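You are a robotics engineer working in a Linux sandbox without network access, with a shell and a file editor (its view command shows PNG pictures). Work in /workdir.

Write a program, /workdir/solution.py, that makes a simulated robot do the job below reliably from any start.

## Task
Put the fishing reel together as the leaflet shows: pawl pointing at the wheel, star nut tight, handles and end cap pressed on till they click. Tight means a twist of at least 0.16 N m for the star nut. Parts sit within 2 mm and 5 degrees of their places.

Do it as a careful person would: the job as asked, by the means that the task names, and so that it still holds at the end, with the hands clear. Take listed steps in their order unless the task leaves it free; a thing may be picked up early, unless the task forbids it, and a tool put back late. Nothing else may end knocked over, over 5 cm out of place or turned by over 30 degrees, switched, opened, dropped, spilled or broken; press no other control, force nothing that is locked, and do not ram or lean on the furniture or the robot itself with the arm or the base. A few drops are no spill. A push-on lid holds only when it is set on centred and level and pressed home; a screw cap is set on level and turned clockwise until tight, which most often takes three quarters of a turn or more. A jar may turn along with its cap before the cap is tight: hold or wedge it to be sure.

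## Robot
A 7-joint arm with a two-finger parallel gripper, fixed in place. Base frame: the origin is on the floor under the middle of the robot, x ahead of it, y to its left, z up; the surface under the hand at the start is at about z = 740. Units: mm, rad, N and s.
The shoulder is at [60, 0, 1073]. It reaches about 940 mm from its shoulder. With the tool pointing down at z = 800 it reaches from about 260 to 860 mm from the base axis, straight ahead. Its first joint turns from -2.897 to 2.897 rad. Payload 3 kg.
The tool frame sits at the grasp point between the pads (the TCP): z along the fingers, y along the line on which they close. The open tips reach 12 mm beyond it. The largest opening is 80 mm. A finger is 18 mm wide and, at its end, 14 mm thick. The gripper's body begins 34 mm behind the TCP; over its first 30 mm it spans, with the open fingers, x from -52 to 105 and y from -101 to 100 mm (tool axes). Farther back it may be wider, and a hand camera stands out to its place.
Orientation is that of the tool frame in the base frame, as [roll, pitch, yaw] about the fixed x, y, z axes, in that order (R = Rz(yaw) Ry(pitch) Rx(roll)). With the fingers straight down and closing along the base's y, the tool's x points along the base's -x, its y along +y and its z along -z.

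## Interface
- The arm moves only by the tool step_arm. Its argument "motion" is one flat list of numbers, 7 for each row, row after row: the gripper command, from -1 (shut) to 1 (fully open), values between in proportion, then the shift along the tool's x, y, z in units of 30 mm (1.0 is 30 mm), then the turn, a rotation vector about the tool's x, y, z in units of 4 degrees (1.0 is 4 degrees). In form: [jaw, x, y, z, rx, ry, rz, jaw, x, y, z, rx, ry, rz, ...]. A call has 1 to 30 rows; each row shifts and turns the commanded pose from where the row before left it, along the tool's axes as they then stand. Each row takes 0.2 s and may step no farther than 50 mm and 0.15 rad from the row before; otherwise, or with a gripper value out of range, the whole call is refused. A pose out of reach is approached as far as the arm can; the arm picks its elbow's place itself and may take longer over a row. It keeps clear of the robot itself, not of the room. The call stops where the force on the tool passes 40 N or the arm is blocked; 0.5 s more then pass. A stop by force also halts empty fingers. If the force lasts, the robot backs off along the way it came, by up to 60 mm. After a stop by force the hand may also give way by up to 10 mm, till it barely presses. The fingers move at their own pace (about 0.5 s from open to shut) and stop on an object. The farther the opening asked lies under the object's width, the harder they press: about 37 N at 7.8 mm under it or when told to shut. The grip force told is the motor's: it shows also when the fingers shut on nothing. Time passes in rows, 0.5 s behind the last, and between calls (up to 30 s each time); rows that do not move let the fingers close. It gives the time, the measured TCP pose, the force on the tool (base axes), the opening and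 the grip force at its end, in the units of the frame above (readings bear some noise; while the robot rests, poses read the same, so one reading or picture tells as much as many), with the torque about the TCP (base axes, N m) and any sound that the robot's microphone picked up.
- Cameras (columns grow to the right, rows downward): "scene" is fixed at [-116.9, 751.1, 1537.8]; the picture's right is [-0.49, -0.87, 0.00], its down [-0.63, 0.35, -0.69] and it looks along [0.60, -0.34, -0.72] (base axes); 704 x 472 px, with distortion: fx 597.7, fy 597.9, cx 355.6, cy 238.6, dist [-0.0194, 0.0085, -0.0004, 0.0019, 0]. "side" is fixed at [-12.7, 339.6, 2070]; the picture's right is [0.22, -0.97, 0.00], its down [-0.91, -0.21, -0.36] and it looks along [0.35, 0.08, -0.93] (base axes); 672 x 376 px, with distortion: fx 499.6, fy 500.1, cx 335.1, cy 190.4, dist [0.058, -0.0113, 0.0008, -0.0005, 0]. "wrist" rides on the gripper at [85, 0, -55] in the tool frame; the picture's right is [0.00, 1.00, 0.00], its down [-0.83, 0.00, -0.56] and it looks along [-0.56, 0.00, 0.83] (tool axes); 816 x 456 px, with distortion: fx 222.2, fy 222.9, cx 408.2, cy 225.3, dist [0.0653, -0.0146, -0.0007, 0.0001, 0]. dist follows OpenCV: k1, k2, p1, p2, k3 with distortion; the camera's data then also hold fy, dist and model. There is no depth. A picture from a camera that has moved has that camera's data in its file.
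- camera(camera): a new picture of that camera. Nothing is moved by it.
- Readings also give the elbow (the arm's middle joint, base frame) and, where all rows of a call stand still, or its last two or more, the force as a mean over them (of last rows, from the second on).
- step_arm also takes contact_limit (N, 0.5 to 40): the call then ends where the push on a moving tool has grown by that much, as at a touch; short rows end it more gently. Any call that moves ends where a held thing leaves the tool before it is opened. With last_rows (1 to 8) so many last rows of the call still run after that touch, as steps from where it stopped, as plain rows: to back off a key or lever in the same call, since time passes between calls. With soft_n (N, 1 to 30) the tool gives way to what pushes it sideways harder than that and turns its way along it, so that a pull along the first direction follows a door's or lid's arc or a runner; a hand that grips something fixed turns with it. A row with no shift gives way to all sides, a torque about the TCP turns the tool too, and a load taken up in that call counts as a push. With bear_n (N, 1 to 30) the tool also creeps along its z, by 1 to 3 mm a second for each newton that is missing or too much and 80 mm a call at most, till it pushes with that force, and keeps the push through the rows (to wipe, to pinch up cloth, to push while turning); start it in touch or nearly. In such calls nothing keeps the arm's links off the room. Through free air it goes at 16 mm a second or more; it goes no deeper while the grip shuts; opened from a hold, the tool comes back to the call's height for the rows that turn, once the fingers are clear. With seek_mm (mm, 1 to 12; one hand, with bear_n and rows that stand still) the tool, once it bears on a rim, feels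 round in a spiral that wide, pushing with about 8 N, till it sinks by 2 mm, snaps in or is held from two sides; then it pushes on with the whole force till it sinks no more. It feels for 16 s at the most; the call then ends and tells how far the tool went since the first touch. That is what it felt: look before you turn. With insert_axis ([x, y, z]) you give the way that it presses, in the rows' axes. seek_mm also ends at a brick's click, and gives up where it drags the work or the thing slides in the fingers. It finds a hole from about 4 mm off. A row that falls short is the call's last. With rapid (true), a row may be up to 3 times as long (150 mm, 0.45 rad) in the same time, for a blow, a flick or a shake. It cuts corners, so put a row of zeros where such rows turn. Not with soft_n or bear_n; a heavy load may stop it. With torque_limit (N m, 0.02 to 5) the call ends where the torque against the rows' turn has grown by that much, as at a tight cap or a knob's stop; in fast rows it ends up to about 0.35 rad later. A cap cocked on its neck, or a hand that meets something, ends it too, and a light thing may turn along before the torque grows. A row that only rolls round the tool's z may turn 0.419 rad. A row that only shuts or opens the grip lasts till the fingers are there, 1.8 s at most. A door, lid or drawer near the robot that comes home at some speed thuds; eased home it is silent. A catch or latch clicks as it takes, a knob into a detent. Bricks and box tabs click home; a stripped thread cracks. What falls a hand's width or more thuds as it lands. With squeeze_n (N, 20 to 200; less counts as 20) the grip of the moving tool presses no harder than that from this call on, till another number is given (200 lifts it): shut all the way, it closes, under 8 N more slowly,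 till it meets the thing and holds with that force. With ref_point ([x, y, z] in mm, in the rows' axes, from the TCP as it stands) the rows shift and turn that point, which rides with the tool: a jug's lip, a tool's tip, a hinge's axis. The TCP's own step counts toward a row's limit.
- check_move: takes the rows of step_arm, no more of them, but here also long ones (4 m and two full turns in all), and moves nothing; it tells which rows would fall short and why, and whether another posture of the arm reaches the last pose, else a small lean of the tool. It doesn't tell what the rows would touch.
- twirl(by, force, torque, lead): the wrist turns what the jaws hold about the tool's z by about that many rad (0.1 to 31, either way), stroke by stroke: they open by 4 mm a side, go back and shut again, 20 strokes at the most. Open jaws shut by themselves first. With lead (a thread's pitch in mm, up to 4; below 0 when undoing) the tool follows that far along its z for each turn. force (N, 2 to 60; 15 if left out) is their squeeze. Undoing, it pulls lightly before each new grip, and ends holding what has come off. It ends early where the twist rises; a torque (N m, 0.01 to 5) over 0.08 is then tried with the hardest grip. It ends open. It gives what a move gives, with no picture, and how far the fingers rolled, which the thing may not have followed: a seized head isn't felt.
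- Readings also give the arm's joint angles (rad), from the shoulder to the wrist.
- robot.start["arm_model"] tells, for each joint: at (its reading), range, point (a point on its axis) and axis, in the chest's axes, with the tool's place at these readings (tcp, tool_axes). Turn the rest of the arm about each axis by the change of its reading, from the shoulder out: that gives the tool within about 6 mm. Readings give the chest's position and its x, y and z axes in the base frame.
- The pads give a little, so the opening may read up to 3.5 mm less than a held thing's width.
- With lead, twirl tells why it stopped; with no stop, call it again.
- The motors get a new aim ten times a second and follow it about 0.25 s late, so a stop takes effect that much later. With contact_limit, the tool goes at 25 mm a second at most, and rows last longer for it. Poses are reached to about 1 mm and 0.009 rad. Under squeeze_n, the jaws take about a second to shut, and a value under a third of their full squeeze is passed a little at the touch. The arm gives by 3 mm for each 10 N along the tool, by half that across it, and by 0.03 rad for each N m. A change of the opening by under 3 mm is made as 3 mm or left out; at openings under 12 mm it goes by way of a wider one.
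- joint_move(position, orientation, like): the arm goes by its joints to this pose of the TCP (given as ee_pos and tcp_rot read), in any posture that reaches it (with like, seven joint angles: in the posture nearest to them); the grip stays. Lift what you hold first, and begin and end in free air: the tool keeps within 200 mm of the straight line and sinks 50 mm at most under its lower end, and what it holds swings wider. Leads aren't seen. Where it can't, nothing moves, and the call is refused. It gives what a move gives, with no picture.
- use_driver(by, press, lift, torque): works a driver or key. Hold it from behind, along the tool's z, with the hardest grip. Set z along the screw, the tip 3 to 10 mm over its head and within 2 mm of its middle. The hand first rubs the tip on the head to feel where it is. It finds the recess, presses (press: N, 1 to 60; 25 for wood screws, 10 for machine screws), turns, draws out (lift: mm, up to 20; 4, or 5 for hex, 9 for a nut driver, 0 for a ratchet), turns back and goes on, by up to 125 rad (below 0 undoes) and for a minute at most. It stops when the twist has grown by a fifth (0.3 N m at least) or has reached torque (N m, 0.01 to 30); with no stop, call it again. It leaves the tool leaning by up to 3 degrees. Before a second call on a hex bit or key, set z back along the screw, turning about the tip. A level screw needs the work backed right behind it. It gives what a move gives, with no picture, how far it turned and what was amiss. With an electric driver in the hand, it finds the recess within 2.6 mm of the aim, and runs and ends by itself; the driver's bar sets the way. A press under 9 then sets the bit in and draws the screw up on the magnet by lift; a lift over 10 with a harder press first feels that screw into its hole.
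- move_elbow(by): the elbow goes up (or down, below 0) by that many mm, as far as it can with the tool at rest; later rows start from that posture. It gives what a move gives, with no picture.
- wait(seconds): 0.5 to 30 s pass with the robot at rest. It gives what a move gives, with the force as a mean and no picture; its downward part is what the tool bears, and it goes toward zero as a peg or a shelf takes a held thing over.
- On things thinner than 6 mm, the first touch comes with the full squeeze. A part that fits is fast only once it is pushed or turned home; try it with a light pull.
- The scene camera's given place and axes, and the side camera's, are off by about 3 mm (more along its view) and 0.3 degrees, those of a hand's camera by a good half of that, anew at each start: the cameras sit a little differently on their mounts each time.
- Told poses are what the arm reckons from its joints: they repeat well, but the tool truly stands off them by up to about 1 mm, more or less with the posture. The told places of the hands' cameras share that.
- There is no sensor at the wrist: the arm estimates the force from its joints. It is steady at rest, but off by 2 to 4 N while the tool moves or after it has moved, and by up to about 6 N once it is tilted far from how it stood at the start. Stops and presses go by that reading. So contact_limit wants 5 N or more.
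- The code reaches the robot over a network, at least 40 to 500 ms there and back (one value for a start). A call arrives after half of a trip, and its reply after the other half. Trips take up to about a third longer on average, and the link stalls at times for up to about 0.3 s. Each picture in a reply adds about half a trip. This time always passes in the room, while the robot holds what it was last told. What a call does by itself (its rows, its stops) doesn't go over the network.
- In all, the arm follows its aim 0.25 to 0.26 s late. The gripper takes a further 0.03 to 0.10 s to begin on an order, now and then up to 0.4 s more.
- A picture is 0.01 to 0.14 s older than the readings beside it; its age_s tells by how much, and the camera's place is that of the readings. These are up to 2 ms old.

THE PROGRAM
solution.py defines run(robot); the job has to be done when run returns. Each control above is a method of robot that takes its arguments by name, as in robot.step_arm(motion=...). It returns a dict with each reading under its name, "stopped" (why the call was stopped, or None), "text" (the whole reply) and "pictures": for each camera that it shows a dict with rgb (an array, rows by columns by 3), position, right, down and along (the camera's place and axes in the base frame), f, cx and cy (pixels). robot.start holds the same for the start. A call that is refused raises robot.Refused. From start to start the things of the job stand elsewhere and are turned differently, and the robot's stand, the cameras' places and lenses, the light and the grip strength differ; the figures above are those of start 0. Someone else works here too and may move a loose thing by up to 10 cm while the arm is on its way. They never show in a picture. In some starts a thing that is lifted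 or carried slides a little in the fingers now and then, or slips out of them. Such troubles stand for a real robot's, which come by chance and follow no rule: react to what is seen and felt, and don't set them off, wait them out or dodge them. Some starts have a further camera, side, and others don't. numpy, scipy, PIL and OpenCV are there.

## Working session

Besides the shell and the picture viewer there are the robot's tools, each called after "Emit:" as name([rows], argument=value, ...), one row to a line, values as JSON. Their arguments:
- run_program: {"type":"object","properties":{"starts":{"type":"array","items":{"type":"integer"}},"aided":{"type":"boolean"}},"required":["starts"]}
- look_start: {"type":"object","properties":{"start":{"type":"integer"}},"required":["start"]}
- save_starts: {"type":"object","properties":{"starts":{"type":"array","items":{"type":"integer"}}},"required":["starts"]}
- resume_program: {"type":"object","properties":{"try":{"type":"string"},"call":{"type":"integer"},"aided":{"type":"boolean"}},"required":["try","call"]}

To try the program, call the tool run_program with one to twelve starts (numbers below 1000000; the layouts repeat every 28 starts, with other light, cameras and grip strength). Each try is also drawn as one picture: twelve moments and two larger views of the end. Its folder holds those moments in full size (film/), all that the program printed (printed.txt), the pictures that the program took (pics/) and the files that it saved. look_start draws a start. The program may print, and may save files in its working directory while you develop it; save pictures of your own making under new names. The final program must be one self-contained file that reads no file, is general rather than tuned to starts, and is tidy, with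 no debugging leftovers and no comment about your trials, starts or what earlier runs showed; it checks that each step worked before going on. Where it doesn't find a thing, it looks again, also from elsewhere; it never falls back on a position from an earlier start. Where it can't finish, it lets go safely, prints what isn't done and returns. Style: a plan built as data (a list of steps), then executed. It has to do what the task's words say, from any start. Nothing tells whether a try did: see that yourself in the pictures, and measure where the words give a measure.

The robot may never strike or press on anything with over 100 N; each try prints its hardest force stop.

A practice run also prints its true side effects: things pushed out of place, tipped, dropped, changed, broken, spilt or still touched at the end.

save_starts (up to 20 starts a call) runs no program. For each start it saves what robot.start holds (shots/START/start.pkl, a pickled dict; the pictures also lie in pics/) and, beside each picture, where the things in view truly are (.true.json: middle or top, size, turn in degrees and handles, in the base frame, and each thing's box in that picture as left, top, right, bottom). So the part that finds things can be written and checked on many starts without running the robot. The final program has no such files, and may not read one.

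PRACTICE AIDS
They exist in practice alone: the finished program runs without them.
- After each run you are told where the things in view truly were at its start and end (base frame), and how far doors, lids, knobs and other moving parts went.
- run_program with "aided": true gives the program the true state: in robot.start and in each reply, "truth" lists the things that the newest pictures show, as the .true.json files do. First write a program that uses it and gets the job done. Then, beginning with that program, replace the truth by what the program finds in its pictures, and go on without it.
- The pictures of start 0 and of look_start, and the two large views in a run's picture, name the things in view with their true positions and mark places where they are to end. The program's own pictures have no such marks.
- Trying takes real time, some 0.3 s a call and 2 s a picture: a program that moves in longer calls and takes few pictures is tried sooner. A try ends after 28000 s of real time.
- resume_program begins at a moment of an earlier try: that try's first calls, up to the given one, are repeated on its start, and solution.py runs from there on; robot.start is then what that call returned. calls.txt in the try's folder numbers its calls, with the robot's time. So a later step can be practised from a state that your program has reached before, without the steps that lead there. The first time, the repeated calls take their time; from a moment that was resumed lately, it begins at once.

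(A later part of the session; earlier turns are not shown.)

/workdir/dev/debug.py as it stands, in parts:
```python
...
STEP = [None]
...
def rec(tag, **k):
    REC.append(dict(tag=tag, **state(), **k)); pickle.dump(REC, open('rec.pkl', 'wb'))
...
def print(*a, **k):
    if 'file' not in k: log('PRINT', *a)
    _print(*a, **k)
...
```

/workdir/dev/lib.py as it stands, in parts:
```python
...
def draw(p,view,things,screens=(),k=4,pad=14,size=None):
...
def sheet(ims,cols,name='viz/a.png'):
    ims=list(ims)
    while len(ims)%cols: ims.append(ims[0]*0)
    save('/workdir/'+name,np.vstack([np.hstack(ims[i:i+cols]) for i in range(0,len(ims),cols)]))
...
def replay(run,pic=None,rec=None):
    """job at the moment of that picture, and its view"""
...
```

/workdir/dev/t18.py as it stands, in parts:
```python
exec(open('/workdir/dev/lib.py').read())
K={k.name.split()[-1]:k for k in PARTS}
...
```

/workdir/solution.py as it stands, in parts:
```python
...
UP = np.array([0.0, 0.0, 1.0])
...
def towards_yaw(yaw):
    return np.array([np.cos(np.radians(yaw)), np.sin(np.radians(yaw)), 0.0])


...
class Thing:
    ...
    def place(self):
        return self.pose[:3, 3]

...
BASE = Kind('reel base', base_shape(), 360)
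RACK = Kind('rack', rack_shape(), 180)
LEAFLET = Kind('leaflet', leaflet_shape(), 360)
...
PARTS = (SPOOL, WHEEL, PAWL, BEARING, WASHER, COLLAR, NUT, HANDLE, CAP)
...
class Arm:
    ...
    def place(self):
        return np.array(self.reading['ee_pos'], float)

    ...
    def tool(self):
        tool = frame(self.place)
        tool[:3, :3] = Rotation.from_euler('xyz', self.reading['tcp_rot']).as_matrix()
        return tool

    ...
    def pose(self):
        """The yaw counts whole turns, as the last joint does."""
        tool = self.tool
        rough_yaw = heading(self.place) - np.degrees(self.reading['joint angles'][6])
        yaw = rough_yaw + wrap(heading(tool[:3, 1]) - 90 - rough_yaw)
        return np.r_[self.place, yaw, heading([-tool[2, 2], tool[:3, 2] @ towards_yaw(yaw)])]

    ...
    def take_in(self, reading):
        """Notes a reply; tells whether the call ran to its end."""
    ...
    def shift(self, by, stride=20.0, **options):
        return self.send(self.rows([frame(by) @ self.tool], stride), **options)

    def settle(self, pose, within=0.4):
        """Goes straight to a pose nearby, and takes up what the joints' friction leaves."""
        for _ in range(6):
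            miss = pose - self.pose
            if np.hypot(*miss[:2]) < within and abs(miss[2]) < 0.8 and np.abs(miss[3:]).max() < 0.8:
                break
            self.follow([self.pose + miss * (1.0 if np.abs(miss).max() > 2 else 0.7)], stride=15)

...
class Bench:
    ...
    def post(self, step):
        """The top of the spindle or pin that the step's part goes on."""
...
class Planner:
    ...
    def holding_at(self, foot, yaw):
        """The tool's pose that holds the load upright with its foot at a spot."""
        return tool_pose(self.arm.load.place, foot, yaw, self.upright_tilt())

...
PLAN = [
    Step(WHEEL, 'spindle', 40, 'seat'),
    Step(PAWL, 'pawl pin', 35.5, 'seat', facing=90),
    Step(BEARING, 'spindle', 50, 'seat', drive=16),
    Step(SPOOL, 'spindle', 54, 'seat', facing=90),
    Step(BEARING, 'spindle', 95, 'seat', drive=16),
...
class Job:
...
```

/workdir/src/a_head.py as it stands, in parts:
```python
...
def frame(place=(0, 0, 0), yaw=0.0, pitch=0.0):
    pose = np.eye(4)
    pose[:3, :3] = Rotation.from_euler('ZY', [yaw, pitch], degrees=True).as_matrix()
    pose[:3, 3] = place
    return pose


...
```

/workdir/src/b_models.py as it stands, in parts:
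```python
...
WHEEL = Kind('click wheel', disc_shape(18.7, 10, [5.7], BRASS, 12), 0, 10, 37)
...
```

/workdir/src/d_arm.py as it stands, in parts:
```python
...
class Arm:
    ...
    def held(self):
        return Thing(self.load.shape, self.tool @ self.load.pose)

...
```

View /workdir/viz/a.png

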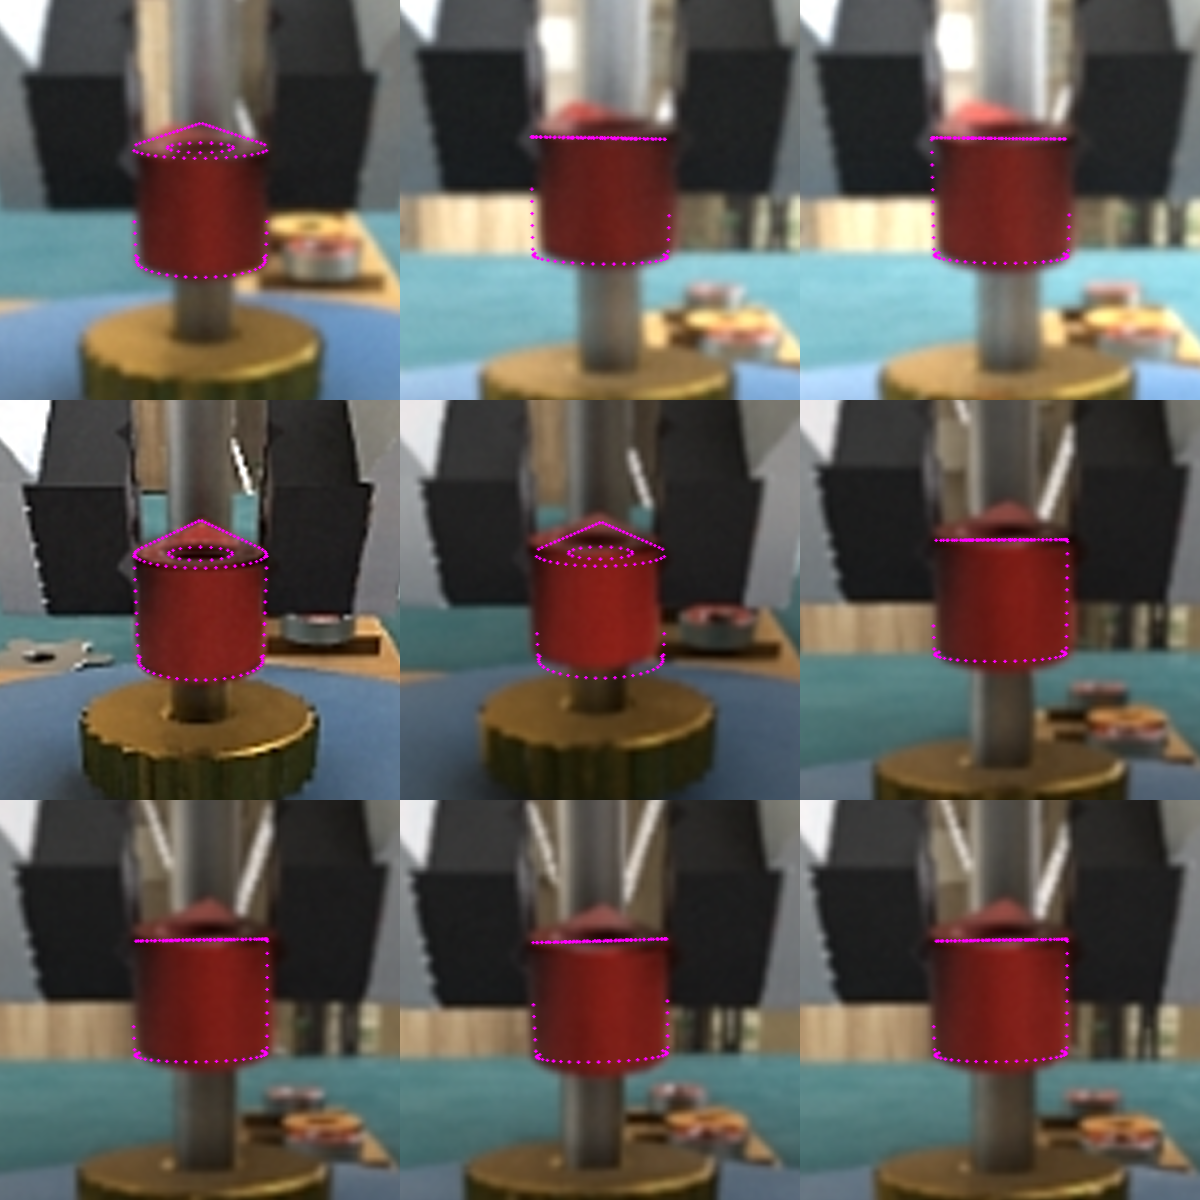

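```bash
cd /workdir && grep -n "seek\|bear_n\|soft_n" dev/*.py | cut -c1-220; cat dev/mini.py | head -70; cat runs/019_start27/calls.txt | sed -n 1,30p | cut -c1-160
```

```text
import numpy as np, cv2, pickle, time
from scipy.spatial.transform import Rotation as Rot
np.set_printoptions(precision=1,suppress=True)
def down(yaw,tilt=0.0):
    return Rot.from_euler('z',yaw,degrees=True).as_matrix()@Rot.from_euler('y',-tilt,degrees=True).as_matrix()@np.diag([-1.,1,-1])
T0=time.time()
CAM=np.array([85.,0,-55]); ALONG=np.array([-.5619,0,.8272]); UP=np.array([0,0,1.])
class Arm:
    def __init__(s,robot):
        s.r=robot; s.last=robot.start; s.jaw=1.0 if s.last['grip_force']<5 else -1; s.n=0; s.sync()
    def sync(s): s.cp,s.cR=s.p,s.R
    @property
    def p(s): return np.array(s.last['ee_pos'],float)
    @property
    def R(s): return Rot.from_euler('xyz',s.last['tcp_rot']).as_matrix()
    def log(s,tag=''):
        l=s.last
        known=('stopped','text','clock','ee_pos','tcp_rot','contact_force','wrist_torque','gripper_width','grip_force','joint angles','elbow',"joints allow a turn about the tool's z of",'chest position','chest axes','truth','pictures')
        print(tag,int(time.time()-T0),l['clock'],'p',l['ee_pos'],'F',l['contact_force'],'T',l['wrist_torque'],'w',l['gripper_width'],l['grip_force'],(l['stopped'] or '')[:200].replace('the force on the tool changed by as much as was asked; the commanded pose now lies on the row\'s line, as far along as the tool got','TOUCH'),{k:v for k,v in l.items() if k not in known and not k.startswith('stop')} or '')
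    def rows(s,p,R,step=40,ang=0.12):
        p0,R0=s.cp,s.cR
        rv=Rot.from_matrix(R0.T@R).as_rotvec()
        n=max(1,int(np.ceil(max(np.linalg.norm(p-p0)/step,np.linalg.norm(rv)/ang))))
        out=[];Rk=R0
        for k in range(n):
            out.append([s.jaw,*(Rk.T@(p-p0)/n/30),*(np.degrees(rv/n)/4)])
            Rk=Rk@Rot.from_rotvec(rv/n).as_matrix()
        s.cp,s.cR=p,R
        return out
    def send(s,rows,**kw):
        for i in range(0,len(rows),30):
            s.last=s.r.step_arm(motion=[float(v) for r in rows[i:i+30] for v in r],**kw)
            if s.last['stopped'] or 'out of reach' in s.last['text']:
                s.sync(); s.log('  stop'); break
        return s.last
    def go(s,p,R=None,step=40,ang=0.12,**kw):
        R=s.cR if R is None else R
        return s.send(s.rows(np.array(p,float),R,step,ang),**kw)
    def fine(s,p,R=None,tol=0.35):
        p=np.array(p,float); s.go(p,R)
        for i in range(6):
            e=p-s.p
            if np.linalg.norm(e[:2])<tol and abs(e[2])<0.6: break
            s.go(s.cp+0.7*e)
        print('  fine',i,p-s.p,s.cp-p)
    def grip(s,w,n=4,**kw):
        s.jaw=w/40-1
        return s.send([[s.jaw,0,0,0,0,0,0]]*n,**kw)
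    def look(s,target,dist,R):
        s.go(np.array(target)-R@ALONG*dist-R@CAM,R)
        return s.pic()
    def pic(s,c='wrist'):
        r=s.r.camera(camera=c); s.truth=r.get('truth'); return r['pictures'][c]
    def show(s,name):
        for t in (s.truth['things'] if isinstance(s.truth,dict) else s.truth):
            if name in t['name']: print('   TRUTH',t['name'],t['centre'],t['yaw'],t['tilt'],t['foot_top_z'])
1 0.8 s step_arm
2 0.9 s camera
3 2.9 s step_arm
4 3.1 s camera
5 6.5 s step_arm
6 6.7 s camera
7 8.4 s step_arm
8 8.6 s camera
9 11.1 s step_arm
10 11.2 s camera
11 23.1 s check_move
12 27.3 s step_arm
13 27.4 s camera
14 28.0 s check_move
15 29.0 s step_arm
16 30.7 s step_arm
17 31.7 s step_arm
18 33.0 s step_arm
19 33.2 s check_move
20 36.5 s step_arm
21 36.6 s camera
22 38.0 s step_arm
23 38.8 s step_arm
24 39.6 s step_arm
25 40.5 s step_arm
26 41.3 s step_arm
27 42.2 s step_arm
28 46.8 s step_arm
29 47.9 s step_arm
30 48.9 s step_arm
```

```bash
cd /workdir && for s in 27 0 16; do echo == $s; grep -E "load \[|TOUCH|inspect|measure|STEP" runs/019_start$s/log.txt | head -34 | cut -c1-150; done
```

```text
== 27
 10 p5 11s STEP 0 click wheel on the spindle
 13 p6 27s   measure click wheel 0.63 [643.8 199.8 745. ] lean 0 ERR [-1.2 -0.2 -0. ] tilt 0
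 21 p7 36s   load [0.42, 0.52] [-0.6 -0.2 12.8] [700.5 -31.  909.3] lean 1 ERR [-0.5  0.   0.3] tilt 0
 31 p8 49s   inspect 0.46 -2.4 [700.6 -30.2 781.8] lean 1 ERR [ 0.6 -0.2 -3.2] tilt 0
 31 p8 49s STEP 1 pawl on the pawl pin
 34 p9 54s   measure pawl 0.86 [506.   67.9 745.2] lean 0 ERR [ 0.  -0.1 -0.8] tilt 0 dyaw -0.3 yaw -69
 42 p10 66s   load [0.65, 0.58] [ 8.4  0.1 17.5] [700.2 -64.8 816.6] lean 0 ERR [ 0.2  0.2 -0.4] tilt 0 dyaw 1.1 yaw 89
 46 p10 71s    step_ [700.  -71.2 794.4] F [-2.   0.5  3.2] w 13.6 stopped in row 8: TOUCH  
 49 p11 73s   inspect 0.78 0.5 [699.9 -64.8 781.5] lean 0 ERR [-0.1 -0.8 -0.5] tilt 0 dyaw -0.3 yaw 90
 49 p11 73s STEP 2 bearing on the spindle
 52 p12 79s   measure bearing 0.92 [740.  140.1 758.4] lean 0 ERR [ 0.   0.1 -0.6] tilt 0
 55 p13 82s   measure bearing 0.96 [740.4 140.  757.9] lean 0 ERR [ 0.4  0.  -1.1] tilt 0
 58 p14 85s   measure bearing 0.88 [740.8 139.8 757.6] lean 0 ERR [ 0.8 -0.2 -1.4] tilt 0
 63 p14 91s    step_ [740.4 139.9 766.9] F [3.5 3.1 0.8] w 27.0 stopped in row 3: the force on the tool passed its limit at 45 N (the readings are fro
 65 p14 93s    step_ [740.1 139.9 767. ] F [5.5 2.  1. ] w 26.4 stopped in row 2: the force on the tool passed its limit at 59 N (the readings are fro
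 67 p14 94s    step_ [740.1 140.  766.8] F [4.1 3.4 1.1] w 25.2 stopped in row 3: the force on the tool passed its limit at 49 N (the readings are fro
 70 p14 101s    step_ [600.9 226.9 752.2] F [-0.6  0.   2.6] w 24.6 stopped in row 8: TOUCH  
 74 p15 107s   inspect 0.2 None None
 77 p16 111s   measure bearing 0.9 [600.9 227.  743.4] lean 0 ERR [-0.1 -0.  -0.6] tilt 0
 85 p17 121s   load [0.84, 0.85] [-1.  -0.2 12.8] [700.8 -31.  908.3] lean 0 ERR [ 0.8  0.  -0.7] tilt 0
 87 p17 125s    step_ [700.2 -30.2 885.3] F [-1.2  0.4  0.3] w 25.2 stopped in row 9: TOUCH  
 90 p18 127s   inspect 0.15 None None
 92 p19 130s   inspect 0.19 None None
 94 p20 132s   inspect 0.2 None None
 97 p21 136s   measure bearing 0.92 [740.5 239.9 757.4] lean 0 ERR [ 0.5 -0.1 -1.6] tilt 0
100 p22 138s   measure bearing 0.91 [740.5 240.1 757.1] lean 0 ERR [ 0.5  0.1 -1.9] tilt 0
105 p22 144s    step_ [739.9 239.9 766.4] F [ 3.5  3.  -2. ] w 27.0 stopped in row 3: the force on the tool passed its limit at 43 N (the readings are
107 p22 146s    step_ [739.6 240.  766.6] F [ 1.7  3.5 -1.8] w 25.8 stopped in row 2: the force on the tool passed its limit at 48 N (the readings are
109 p22 147s    step_ [739.2 240.  766.8] F [ 3.6  3.3 -3.5] w 24.9 stopped in row 3: the force on the tool passed its limit at 48 N (the readings are
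116 p23 162s   inspect 0.17 None None
119 p24 166s   measure bearing 0.93 [599.2 221.6 743.4] lean 0 ERR [ 0.2 -0.4 -0.6] tilt 0
127 p25 176s   load [0.89, 0.89] [-0.8 -0.1 13.5] [700.5 -30.7 908.4] lean 0 ERR [ 0.5  0.3 -0.6] tilt 0
130 p25 180s    step_ [700.2 -30.9 893.2] F [-1.   1.   0.2] w 24.6 stopped in row 6: TOUCH  
132 p26 181s   load [0.9, 0.89] [-1.3 -0.2 13.5] [700.4 -29.1 908.1] lean 1 ERR [ 1.4 -0.1 -0.9] tilt 2
== 0
 10 p5 12s STEP 0 click wheel on the spindle
 13 p6 28s   measure click wheel 0.58 [344.  559.9 744.1] lean 0 ERR [-0.   0.9 -0.9] tilt 0
 21 p7 39s   load [0.42, 0.49] [-0.2  0.3 13.1] [518.6 545.7 908.9] lean 0 ERR [ 0.6  1.7 -1.1] tilt 0
 28 p8 51s   inspect 0.63 -1.5 [516.5 545.4 783. ] lean 2 ERR [ 0.5  1.4 -2. ] tilt 0
 28 p8 51s STEP 1 pawl on the pawl pin
 31 p9 55s   measure pawl 0.84 [312.7 634.3 745.5] lean 0 ERR [ 0.7  1.3 -0.5] tilt 0 dyaw -0.5 yaw 5
 39 p10 67s   load [0.35, 0.57] [ 5.1  0.5 18.7] [537.3 522.5 813.9] lean 10 ERR [-4.7  3.5 -3.1] tilt 0 dyaw 1.4 yaw 89
 41 p10 71s    step_ [550.3 509.9 801.3] F [ 0.1  0.2 -1.3] w 13.4 stopped in row 6: TOUCH  
 43 p11 72s   load [0.59, 0.6] [ 5.   0.2 18.7] [539.4 521.2 816.2] lean 1 ERR [-4.6  4.2 -1.8] tilt 10 dyaw 2.2 yaw 88
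 50 p11 81s    step_ [548.7 511.4 801.4] F [-0.4  1.1 -0.2] w 13.4 stopped in row 5: TOUCH  
 52 p12 82s   load [0.65, 0.67] [ 4.6 -0.1 18.7] [539.  520.1 816.3] lean 1 ERR [-5.   4.1 -2.7] tilt 11 dyaw 3.7 yaw 87
 59 p12 92s    step_ [551.6 507.7 801.2] F [ 0.2  1.2 -1.2] w 13.4 stopped in row 6: TOUCH  
 61 p13 93s   load [0.61, 0.6] [ 5.2  0.1 18.7] [539.7 520.8 815.6] lean 1 ERR [-4.3  3.8 -2.4] tilt 10 dyaw 2.0 yaw 87
 64 p13 98s    step_ [548.  509.5 801.3] F [-1.6  1.1 -0.7] w 13.4 stopped in row 5: TOUCH  
 66 p14 99s   load [0.66, 0.69] [ 5.2  0.1 18.7] [538.4 520.3 816.6] lean 1 ERR [-5.6  4.3 -1.4] tilt 11 dyaw 3.3 yaw 87
 69 p14 104s    step_ [550.9 512.  801.5] F [ 0.3  1.8 -1.5] w 13.4 stopped in row 5: TOUCH  
 71 p15 105s   load [0.69, 0.67] [ 5.5  0.1 18.7] [539.8 519.3 816.4] lean 1 ERR [-4.2  3.3 -2.6] tilt 10 dyaw 2.9 yaw 87
 78 p15 115s    step_ [546.7 513.9 794.3] F [-2.2  2.3  0.6] w 13.4 stopped in row 8: TOUCH  
 81 p16 117s   inspect 0.8 -0.0 [540.  520.6 781.6] lean 0 ERR [-1.   0.6 -0.4] tilt 0 dyaw 0.2 yaw 89
 81 p16 117s STEP 2 bearing on the spindle
 84 p17 123s   measure bearing 0.89 [424.6 694.2 758.1] lean 0 ERR [ 0.6  1.2 -0.9] tilt 0
 92 p18 134s   load [0.68, 0.69] [ 3.1  0.2 11.4] [515.7 547.2 910.1] lean 0 ERR [ 1.7  2.2 -0.9] tilt 0
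 94 p18 139s    step_ [517.4 545.5 884.6] F [ 0.3  0.2 -0.9] w 24.5 stopped in row 10: TOUCH  
 97 p19 141s   inspect 0.14 None None
 99 p20 144s   inspect 0.12 None None
101 p21 147s   inspect 0.21 None None
104 p22 152s   measure bearing 0.71 [353.7 765.4 758. ] lean 0 ERR [-0.3  1.4 -1. ] tilt 0
112 p23 163s   load [0.58, 0.58] [ 3.4  0.2 10.4] [517.5 546.2 907.9] lean 0 ERR [ 1.5  2.2 -0.1] tilt 0
117 p23 170s    step_ [516.2 544.4 890.1] F [-1.6  0.6  3.2] w 24.5 stopped in row 8: TOUCH  
119 p24 171s   load [0.57, 0.58] [ 3.9  0.2 10.4] [516.2 544.6 908.2] lean 1 ERR [1.2 1.6 0.2] tilt 0
123 p24 178s    step_ [517.3 546.1 890.1] F [-0.6  0.5  1.8] w 24.5 stopped in row 7: TOUCH  
125 p25 179s   load [0.6, 0.57] [ 4.1  0.3 10.4] [516.9 544.5 907.9] lean 1 ERR [ 0.9  1.5 -0.1] tilt 0
128 p25 184s    step_ [515.8 544.9 890. ] F [-0.8  0.4  2.2] w 24.5 stopped in row 8: TOUCH  
130 p26 185s   load [0.56, 0.56] [ 3.7  0.1 10.4] [516.4 544.1 907.7] lean 1 ERR [ 1.4  2.1 -0.3] tilt 0
== 16
 10 p5 15s STEP 0 click wheel on the spindle
 13 p6 31s   measure click wheel 0.64 [390.8 451.4 744.6] lean 0 ERR [-1.2 -0.6 -0.4] tilt 0
 21 p7 42s   load [0.52, 0.48] [-0.6  0.2 13.3] [587.5 473.1 909.1] lean 1 ERR [-0.5  0.1 -0.9] tilt 0
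 24 p7 46s    step_ [586.  473.8 890.5] F [-1.1  0.4  3.8] w 36.0 stopped in row 5: TOUCH  
 26 p8 47s   load [0.55, 0.56] [-1.1 -0.  13.3] [587.1 473.9 908.5] lean 0 ERR [-0.9  0.9 -1.5] tilt 0
 29 p8 52s    step_ [586.7 474.2 891.5] F [-2.6  0.   3.5] w 36.0 stopped in row 4: TOUCH  
 31 p9 52s   load [0.55, 0.51] [-1.2 -0.  13.3] [586.9 474.3 907.4] lean 1 ERR [-1.1  0.3 -1.6] tilt 0
 34 p9 58s    step_ [584.9 472.8 871.2] F [ 1.1 -0.7  1. ] w 36.0 stopped in row 12: TOUCH  
 37 p10 61s   inspect 0.64 -1.9 [586.9 474.  781.3] lean 1 ERR [-0.1  0.  -3.7] tilt 0
 37 p10 61s STEP 1 pawl on the pawl pin
 52 p17 91s   measure pawl 0.82 [474.3 425.6 744.2] lean 0 ERR [-0.7  0.6 -1.8] tilt 0 dyaw -0.7 yaw -111
 73 p27 136s   measure pawl 0.77 [474.3 425.3 744.2] lean 0 ERR [-0.7  0.3 -1.8] tilt 0 dyaw -0.6 yaw -111
 99 p40 192s   inspect 0.2 None None
101 p41 195s   inspect 0.22 None None
103 p42 197s   inspect 0.21 None None
105 p43 200s   inspect 0.23 None None
107 p44 203s   inspect 0.2 None None
```

```bash
cd /workdir && cat > dev/resume.py <<'EOF'
# usage: resume.py RUN PIC|sN experiment.py  -> writes solution.py with the job's state embedded; prints the call to resume at
import sys,glob,pickle,base64,subprocess,zlib
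run,at,exp=sys.argv[1:4]
R=pickle.load(open(glob.glob(f'/workdir/runs/{run}')[0]+'/rec.pkl','rb'))
r=[r for r in R if (r['tag']=='step' and r['step']==int(at[1:]) if at[0]=='s' else r['tag']=='look' and r['pic']==int(at))][0]
r=dict(r); r.pop('truth')
src=''.join(open(f).read() for f in sorted(glob.glob('/workdir/src/*.py')))+open('/workdir/dev/debug.py').read()
src+=f'''
import base64,zlib
STATE=pickle.loads(zlib.decompress(base64.b64decode({base64.b64encode(zlib.compress(pickle.dumps(r)))!r})))
def restore(robot):
    r=STATE; KN={{k.name:k for k in PARTS}}; st=dict(r['reading']); st.update(robot.start); st.setdefault('arm_model',dict(point=[[60,0,0]])); st.setdefault('chest position',[0,0,1073]); robot.start=st
    j=Job(robot); b=j.bench; j.arm.opening=r['opening']; j.arm.load=r['load'] and Thing(KN[r['load'][0]].shape,r['load'][1])
    b.base,b.rack,b.leaflet=(Thing(k.shape,r[n]) for k,n in ((BASE,'base'),(RACK,'rack'),(LEAFLET,'leaflet')))
    b.table_outline=r['outline']; b.loose={{KN[n]:[Thing(KN[n].shape,p) for p in v] for n,v in r['loose'].items()}}; b.mounted={{PLAN[i]:p for i,p in r['mounted'].items()}}
    j.eye.shift,j.eye.table_tone=r['shift'],r['tone']; STEP[0]=r['step']
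    for k,v in r.get('extra',{{}}).items(): setattr(*(lambda o,a:(getattr(j,o),a))(*k.split('.')),v)
    return j
def _run(robot): experiment(restore(robot))
def tr(name):
    SPY.camera(camera='wrist'); return [(t['centre'],t['yaw'],t['tilt']) for t in SPY.truth if t['name'].endswith(name)]
'''+open(exp).read()
open('/workdir/solution.py','w').write(src); print('call',r['call'])
EOF
cat > dev/x1.py <<'EOF'
def experiment(j):
    arm,b,pl=j.arm,j.bench,j.planner; step=PLAN[STATE['step']]; yaw=arm.pose[3]; post=b.post(step); name=step.part.name.split()[-1]
    print('truth',tr(name),'post',post, 'load', arm.load.place)
    for off in OFFS:
        aim=post+off[0]*towards_yaw(yaw)+off[1]*towards_yaw(yaw+90)
        arm.settle(pl.holding_at(aim+3*UP,yaw)); t0=SPY.clock; p0=arm.place
        out=SPY.step_arm(motion=[-1,0,0,0,0,0,0]*3,bear_n=10,seek_mm=4,insert_axis=(-UP@arm.tool[:3,:3]).tolist()); arm.take_in(out)
        print(off,round(SPY.clock-t0,1),'s',arm.place-p0,arm.force,arm.pose[3:],out['stopped'],[l for l in out['text'].split('\n') if 'seek' in l or 'felt' in l or 'first touch' in l][:1] if not out['stopped'] else '',tr(name))
        arm.shift((p0[2]+6-arm.place[2])*UP,stride=5)
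OFFS=[(2.5,0),(0,-3),(-3.5,0)]
EOF
python3 dev/resume.py 019_start27 7 dev/x1.py
```

```text
call 21
```

Emit:
resume_program(try="019_start27", call=21, aided=true)

```text
start 27: the program ran to its end; ended at 76 s after 24 calls; force stops 1, the hardest at 40 N; side effects: rl wheel is still touched; picture: runs/020_start27/film.png
truly, at the start (base frame, mm): toothed click wheel middle [645.0, 200.0, 745.0], turned 18.0 degrees; ball bearing middle [740.0, 240.0, 759.0], turned -90.0 degrees; wooden spool middle [747.0, -220.0, 763.0], turned 58.0 degrees; ball bearing middle [740.0, 140.0, 759.0], turned -90.0 degrees; leather drag washer middle [740.0, 190.0, 757.0], turned -90.0 degrees; black drag collar middle [437.0, 178.0, 744.0], turned 38.0 degrees; red pawl middle [506.0, 68.0, 746.0], turned 111.0 degrees; star nut middle [646.0, 119.0, 746.0], turned 0.0 degrees; brass end cap middle [574.0, -88.0, 749.0], turned -52.0 degrees; cream handle middle [561.0, -232.0, 751.0], turned 12.0 degrees; cream handle middle [493.0, -254.0, 751.0], turned -177.0 degrees
truly, at the end (base frame, mm): toothed click wheel middle [701.0, -30.0, 893.0], turned 3.0 degrees; ball bearing middle [740.0, 240.0, 759.0], turned -90.0 degrees; wooden spool middle [747.0, -220.0, 763.0], turned 58.0 degrees; ball bearing middle [740.0, 140.0, 759.0], turned -90.0 degrees; leather drag washer middle [740.0, 190.0, 757.0], turned -90.0 degrees; black drag collar middle [437.0, 178.0, 744.0], turned 38.0 degrees; red pawl middle [506.0, 68.0, 746.0], turned 111.0 degrees; star nut middle [646.0, 119.0, 746.0], turned 0.0 degrees; brass end cap middle [574.0, -88.0, 749.0], turned -52.0 degrees; cream handle middle [561.0, -232.0, 751.0], turned 12.0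 degrees; cream handle middle [493.0, -254.0, 751.0], turned -177.0 degrees; reel leaflet middle [964.0, -13.0, 873.0], turned -90.0 degrees
truth [([701.0, -31.0, 909.0], 3.0, 0)] post [699.6 -30.  880. ] load [-0.2  0.  12.8]
(2.5, 0) 6.3 s [ -3.2   0.4 -50.7] [-1.4  0.7  5. ] [-0.1  0.5] stopped in row 3: it sank and bears again, or is held from two sides; the commanded pose is now the measured one  [([700.0, -30.0, 838.0], 3.0, 3)]
(0, -3) 5.7 s [ -1.1   2.4 -50. ] [-0.1  1.4  4.1] [0.  0.1] stopped in row 3: the force on the tool passed its limit at 40 N (the readings are from after the stop); the commanded pose is now the measured one  [([700.0, -31.0, 838.0], 3.0, 3)]
(-3.5, 0) 5.0 s [  3.   -0.2 -49.8] [ 0.1 -0.3  3.6] [-0.   0.7] stopped in row 3: it sank and bears again, or is held from two sides; the commanded pose is now the measured one  [([700.0, -30.0, 838.0], 3.0, 1)]
clock 76.0 real 30 cpu 0
```

```bash
cd /workdir && sed -i 's/aim+3\*UP/aim+HIGH*UP/' dev/x1.py && echo "HIGH=50" >> dev/x1.py && sed -i 's/^OFFS=.*/OFFS=[(2.5,0),(0,-3),(0,0)]/' dev/x1.py && python3 dev/resume.py 019_start27 7 dev/x1.py
```

```text
call 21
```

Emit:
resume_program(try="019_start27", call=21, aided=true)

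```text
start 27: the program ran to its end; ended at 88 s after 22 calls; force stops 0; side effects: rl wheel is still touched; picture: runs/021_start27/film.png
truly, at the start (base frame, mm): toothed click wheel middle [645.0, 200.0, 745.0], turned 18.0 degrees; ball bearing middle [740.0, 240.0, 759.0], turned -90.0 degrees; wooden spool middle [747.0, -220.0, 763.0], turned 58.0 degrees; ball bearing middle [740.0, 140.0, 759.0], turned -90.0 degrees; leather drag washer middle [740.0, 190.0, 757.0], turned -90.0 degrees; black drag collar middle [437.0, 178.0, 744.0], turned 38.0 degrees; red pawl middle [506.0, 68.0, 746.0], turned 111.0 degrees; star nut middle [646.0, 119.0, 746.0], turned 0.0 degrees; brass end cap middle [574.0, -88.0, 749.0], turned -52.0 degrees; cream handle middle [561.0, -232.0, 751.0], turned 12.0 degrees; cream handle middle [493.0, -254.0, 751.0], turned -177.0 degrees
truly, at the end (base frame, mm): toothed click wheel middle [700.0, -30.0, 940.0], turned 4.0 degrees; ball bearing middle [740.0, 240.0, 759.0], turned -90.0 degrees; wooden spool middle [747.0, -220.0, 763.0], turned 58.0 degrees; ball bearing middle [740.0, 140.0, 759.0], turned -90.0 degrees; leather drag washer middle [740.0, 190.0, 757.0], turned -90.0 degrees; black drag collar middle [437.0, 178.0, 744.0], turned 38.0 degrees; red pawl middle [506.0, 68.0, 746.0], turned 111.0 degrees; star nut middle [646.0, 119.0, 746.0], turned 0.0 degrees; brass end cap middle [574.0, -88.0, 749.0], turned -52.0 degrees; cream handle middle [561.0, -232.0, 751.0], turned 12.0 degrees; cream handle middle [493.0, -254.0, 751.0], turned -177.0 degrees; reel leaflet middle [964.0, -13.0, 873.0], turned -90.0 degrees
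truth [([701.0, -31.0, 909.0], 3.0, 0)] post [699.6 -30.  880. ] load [-0.2  0.  12.8]
(2.5, 0) 8.6 s [ -2.3   0.  -58.7] [-1.8  0.9  4.9] [-0.2  0.7] stopped in row 3: it sank and bears again, or is held from two sides; the commanded pose is now the measured one  [([700.0, -30.0, 877.0], 4.0, 13)]
(0, -3) 6.0 s [  0.    2.5 -58.6] [-1.4  1.3  3.3] [-0.2  0.8] stopped in row 3: it sank and bears again, or is held from two sides; the commanded pose is now the measured one  [([700.0, -30.0, 877.0], 4.0, 13)]
(0, 0) 14.3 s [ -0.5   0.2 -79.5] [0.1 0.5 2.3] [-0.2  0.1] None ['the tool went since the first touch: [-0.4, 0.2, -21.6]'] [([700.0, -30.0, 856.0], 4.0, 8)]
clock 87.5 real 38 cpu 0
```

```bash
cd /workdir && cat > dev/x1.py <<'EOF'
def experiment(j):
    arm,b,pl=j.arm,j.bench,j.planner; step=PLAN[STATE['step']]; yaw=arm.pose[3]; post=b.post(step); name=step.part.name.split()[-1]
    print('truth',tr(name),'post',post, 'load', arm.load.place)
    for off in OFFS:
        aim=post+off[0]*towards_yaw(yaw)+off[1]*towards_yaw(yaw+90)
        arm.settle(pl.holding_at(aim+3*UP,yaw)); t0=SPY.clock; p0=arm.place
        free=arm.shift(-9*UP,stride=1,contact_limit=6); a=(free,(arm.held.place-post).round(1).tolist(),tr(name)[0][2])
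        if not free:
            out=SPY.step_arm(motion=[-1,0,0,0,0,0,0]*3,bear_n=BEAR,seek_mm=4,insert_axis=(-UP@arm.tool[:3,:3]).tolist()); arm.take_in(out)
            print(off,a,round(SPY.clock-t0,1),'s',arm.held.place-post,arm.force,(out['stopped'] or '')[17:70],tr(name))
        else: print(off,a)
        arm.shift((p0[2]+6-arm.place[2])*UP,stride=5)
OFFS=[(2.5,0),(0,-3),(-3,0),(2,2),(3.5,0),(1,0),(-1,0),(0,1.2)]; BEAR=6
EOF
python3 dev/resume.py 019_start27 7 dev/x1.py
```

```text
call 21
```

Emit:
resume_program(try="019_start27", call=21, aided=true)

```text
start 27: the program ran to its end; ended at 148 s after 68 calls; force stops 0; side effects: rl wheel is still touched; picture: runs/022_start27/film.png
truly, at the start (base frame, mm): toothed click wheel middle [645.0, 200.0, 745.0], turned 18.0 degrees; ball bearing middle [740.0, 240.0, 759.0], turned -90.0 degrees; wooden spool middle [747.0, -220.0, 763.0], turned 58.0 degrees; ball bearing middle [740.0, 140.0, 759.0], turned -90.0 degrees; leather drag washer middle [740.0, 190.0, 757.0], turned -90.0 degrees; black drag collar middle [437.0, 178.0, 744.0], turned 38.0 degrees; red pawl middle [506.0, 68.0, 746.0], turned 111.0 degrees; star nut middle [646.0, 119.0, 746.0], turned 0.0 degrees; brass end cap middle [574.0, -88.0, 749.0], turned -52.0 degrees; cream handle middle [561.0, -232.0, 751.0], turned 12.0 degrees; cream handle middle [493.0, -254.0, 751.0], turned -177.0 degrees
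truly, at the end (base frame, mm): toothed click wheel middle [701.0, -29.0, 893.0], turned 3.0 degrees; ball bearing middle [740.0, 240.0, 759.0], turned -90.0 degrees; wooden spool middle [747.0, -220.0, 763.0], turned 58.0 degrees; ball bearing middle [740.0, 140.0, 759.0], turned -90.0 degrees; leather drag washer middle [740.0, 190.0, 757.0], turned -90.0 degrees; black drag collar middle [437.0, 178.0, 744.0], turned 38.0 degrees; red pawl middle [506.0, 68.0, 746.0], turned 111.0 degrees; star nut middle [646.0, 119.0, 746.0], turned 0.0 degrees; brass end cap middle [574.0, -88.0, 749.0], turned -52.0 degrees; cream handle middle [561.0, -232.0, 751.0], turned 12.0 degrees; cream handle middle [493.0, -254.0, 751.0], turned -177.0 degrees; reel leaflet middle [964.0, -13.0, 873.0], turned -90.0 degrees
truth [([701.0, -31.0, 909.0], 3.0, 0)] post [699.6 -30.  880. ] load [-0.2  0.  12.8]
(2.5, 0) (False, [2.8, 0.1, 0.1], 0) 10.4 s [ -0.2  -0.1 -47.2] [-1.6  0.3  3.4]  it sank and bears again, or is held from two sides;  [([701.0, -30.0, 838.0], 3.0, 1)]
(0, -3) (False, [-0.4, -3.6, 0.3], 1) 9.9 s [ -0.8  -0.7 -47.3] [-0.4  0.5  2.6]  it sank and bears again, or is held from two sides;  [([700.0, -31.0, 838.0], 3.0, 0)]
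(-3, 0) (False, [-1.8, -0.1, -1.7], 0) 9.0 s [ -0.9   0.1 -47.2] [-0.2  0.2  2.4]  it sank and bears again, or is held from two sides;  [([700.0, -30.0, 838.0], 3.0, 1)]
(2, 2) (False, [1.8, 1.8, -0.1], 0) 9.5 s [ -0.3  -0.4 -47.2] [-1.2  0.2  3.3]  it sank and bears again, or is held from two sides;  [([700.0, -30.0, 838.0], 3.0, 0)]
(3.5, 0) (False, [3.2, -0.2, -0.2], 1) 9.1 s [ -0.4   0.1 -47.2] [-1.1  0.2  2.9]  it sank and bears again, or is held from two sides;  [([700.0, -30.0, 838.0], 3.0, 1)]
(1, 0) (False, [0.8, -0.2, -1.3], 2) 8.8 s [ -0.4   0.1 -47.4] [-1.8  0.1  3. ]  it sank and bears again, or is held from two sides;  [([700.0, -30.0, 838.0], 3.0, 2)]
(-1, 0) (True, [-0.5, -0.0, -6.0], 2)
(0, 1.2) (True, [-0.2, 0.3, -5.9], 2)
clock 148.3 real 89 cpu 1
```

```bash
cd /workdir && python3 dev/resume.py 019_start27 10 dev/x1.py
```

```text
call 42
```

Emit:
resume_program(try="019_start27", call=42, aided=true)

```text
start 27: the program ran to its end; ended at 145 s after 59 calls; force stops 0; side effects: rl pawl is still touched; picture: runs/023_start27/film.png
truly, at the start (base frame, mm): toothed click wheel middle [645.0, 200.0, 745.0], turned 18.0 degrees; ball bearing middle [740.0, 240.0, 759.0], turned -90.0 degrees; wooden spool middle [747.0, -220.0, 763.0], turned 58.0 degrees; ball bearing middle [740.0, 140.0, 759.0], turned -90.0 degrees; leather drag washer middle [740.0, 190.0, 757.0], turned -90.0 degrees; black drag collar middle [437.0, 178.0, 744.0], turned 38.0 degrees; red pawl middle [506.0, 68.0, 746.0], turned 111.0 degrees; star nut middle [646.0, 119.0, 746.0], turned 0.0 degrees; brass end cap middle [574.0, -88.0, 749.0], turned -52.0 degrees; cream handle middle [561.0, -232.0, 751.0], turned 12.0 degrees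; cream handle middle [493.0, -254.0, 751.0], turned -177.0 degrees
truly, at the end (base frame, mm): toothed click wheel middle [700.0, -30.0, 785.0], turned -5.0 degrees; ball bearing middle [740.0, 240.0, 759.0], turned -90.0 degrees; wooden spool middle [747.0, -220.0, 763.0], turned 58.0 degrees; ball bearing middle [740.0, 140.0, 759.0], turned -90.0 degrees; leather drag washer middle [740.0, 190.0, 757.0], turned -90.0 degrees; black drag collar middle [437.0, 178.0, 744.0], turned 38.0 degrees; red pawl middle [701.0, -65.0, 800.0], turned -91.0 degrees; star nut middle [646.0, 119.0, 746.0], turned 0.0 degrees; brass end cap middle [574.0, -88.0, 749.0], turned -52.0 degrees; cream handle middle [561.0, -232.0, 751.0], turned 12.0 degrees; cream handle middle [493.0, -254.0, 751.0], turned -177.0 degrees; reel leaflet middle [964.0, -13.0, 873.0], turned -90.0 degrees
truth [([700.0, -66.0, 817.0], -91.0, 0)] post [700.1 -71.6 784.6] load [ 8.6  0.  17.5]
(2.5, 0) (True, [0.2, 1.3, -5.9], 0)
(0, -3) (False, [2.6, -0.1, -0.6], 0) 6.7 s [ 0.3  1.2 -9.5] [-2.2  0.9  6.3]  it sank and bears again, or is held from two sides;  [([700.0, -64.0, 782.0], -91.0, 0)]
(-3, 0) (False, [0.4, -2.8, -0.6], 1) 7.7 s [-0.1  0.5 -9.7] [-1.6  1.3  6.3]  it sank and bears again, or is held from two sides;  [([700.0, -65.0, 782.0], -91.0, 0)]
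(2, 2) (False, [-1.3, 1.6, -1.9], 0) 6.0 s [-0.2  1.5 -9.7] [-0.2 -0.7  6.6]  it sank and bears again, or is held from two sides;  [([700.0, -64.0, 782.0], -91.0, 1)]
(3.5, 0) (False, [-0.3, 3.8, -0.6], 0) 6.7 s [-0.2  1.4 -9.7] [-1.3 -0.1  5.8]  it sank and bears again, or is held from two sides;  [([700.0, -64.0, 782.0], -91.0, 0)]
(1, 0) (True, [0.1, 0.7, -5.9], 0)
(-1, 0) (False, [-0.3, -0.2, -2.4], 0) 5.8 s [-0.3  0.6 -9.7] [-2.2  1.3  5.8]  it sank and bears again, or is held from two sides;  [([700.0, -65.0, 782.0], -91.0, 0)]
(0, 1.2) (False, [-0.6, 0.7, -3.5], 1) 8.4 s [ 0.1  0.7 -9.7] [-0.9  2.   5.9]  it sank and bears again, or is held from two sides;  [([701.0, -65.0, 782.0], -91.0, 0)]
clock 144.9 real 61 cpu 1
```

```bash
cd /workdir && cat > dev/t19.py <<'EOF'
exec(open('/workdir/dev/lib.py').read())
ims=[]
for run,pics in (('019_start5',(7,9,19)),('019_start27',(7,8,17)),):
    for p in pics:
        j,v=replay(run,p)
        th=j.arm.held if j.arm.load else Thing(WHEEL.shape,frame((*j.bench.base.place[:2],780)))
        ims.append(draw(v.p,v,[th],size=420,pad=12))
sheet(ims[:9],3)
EOF
python3 dev/t19.py
```

```text
(no output)
```

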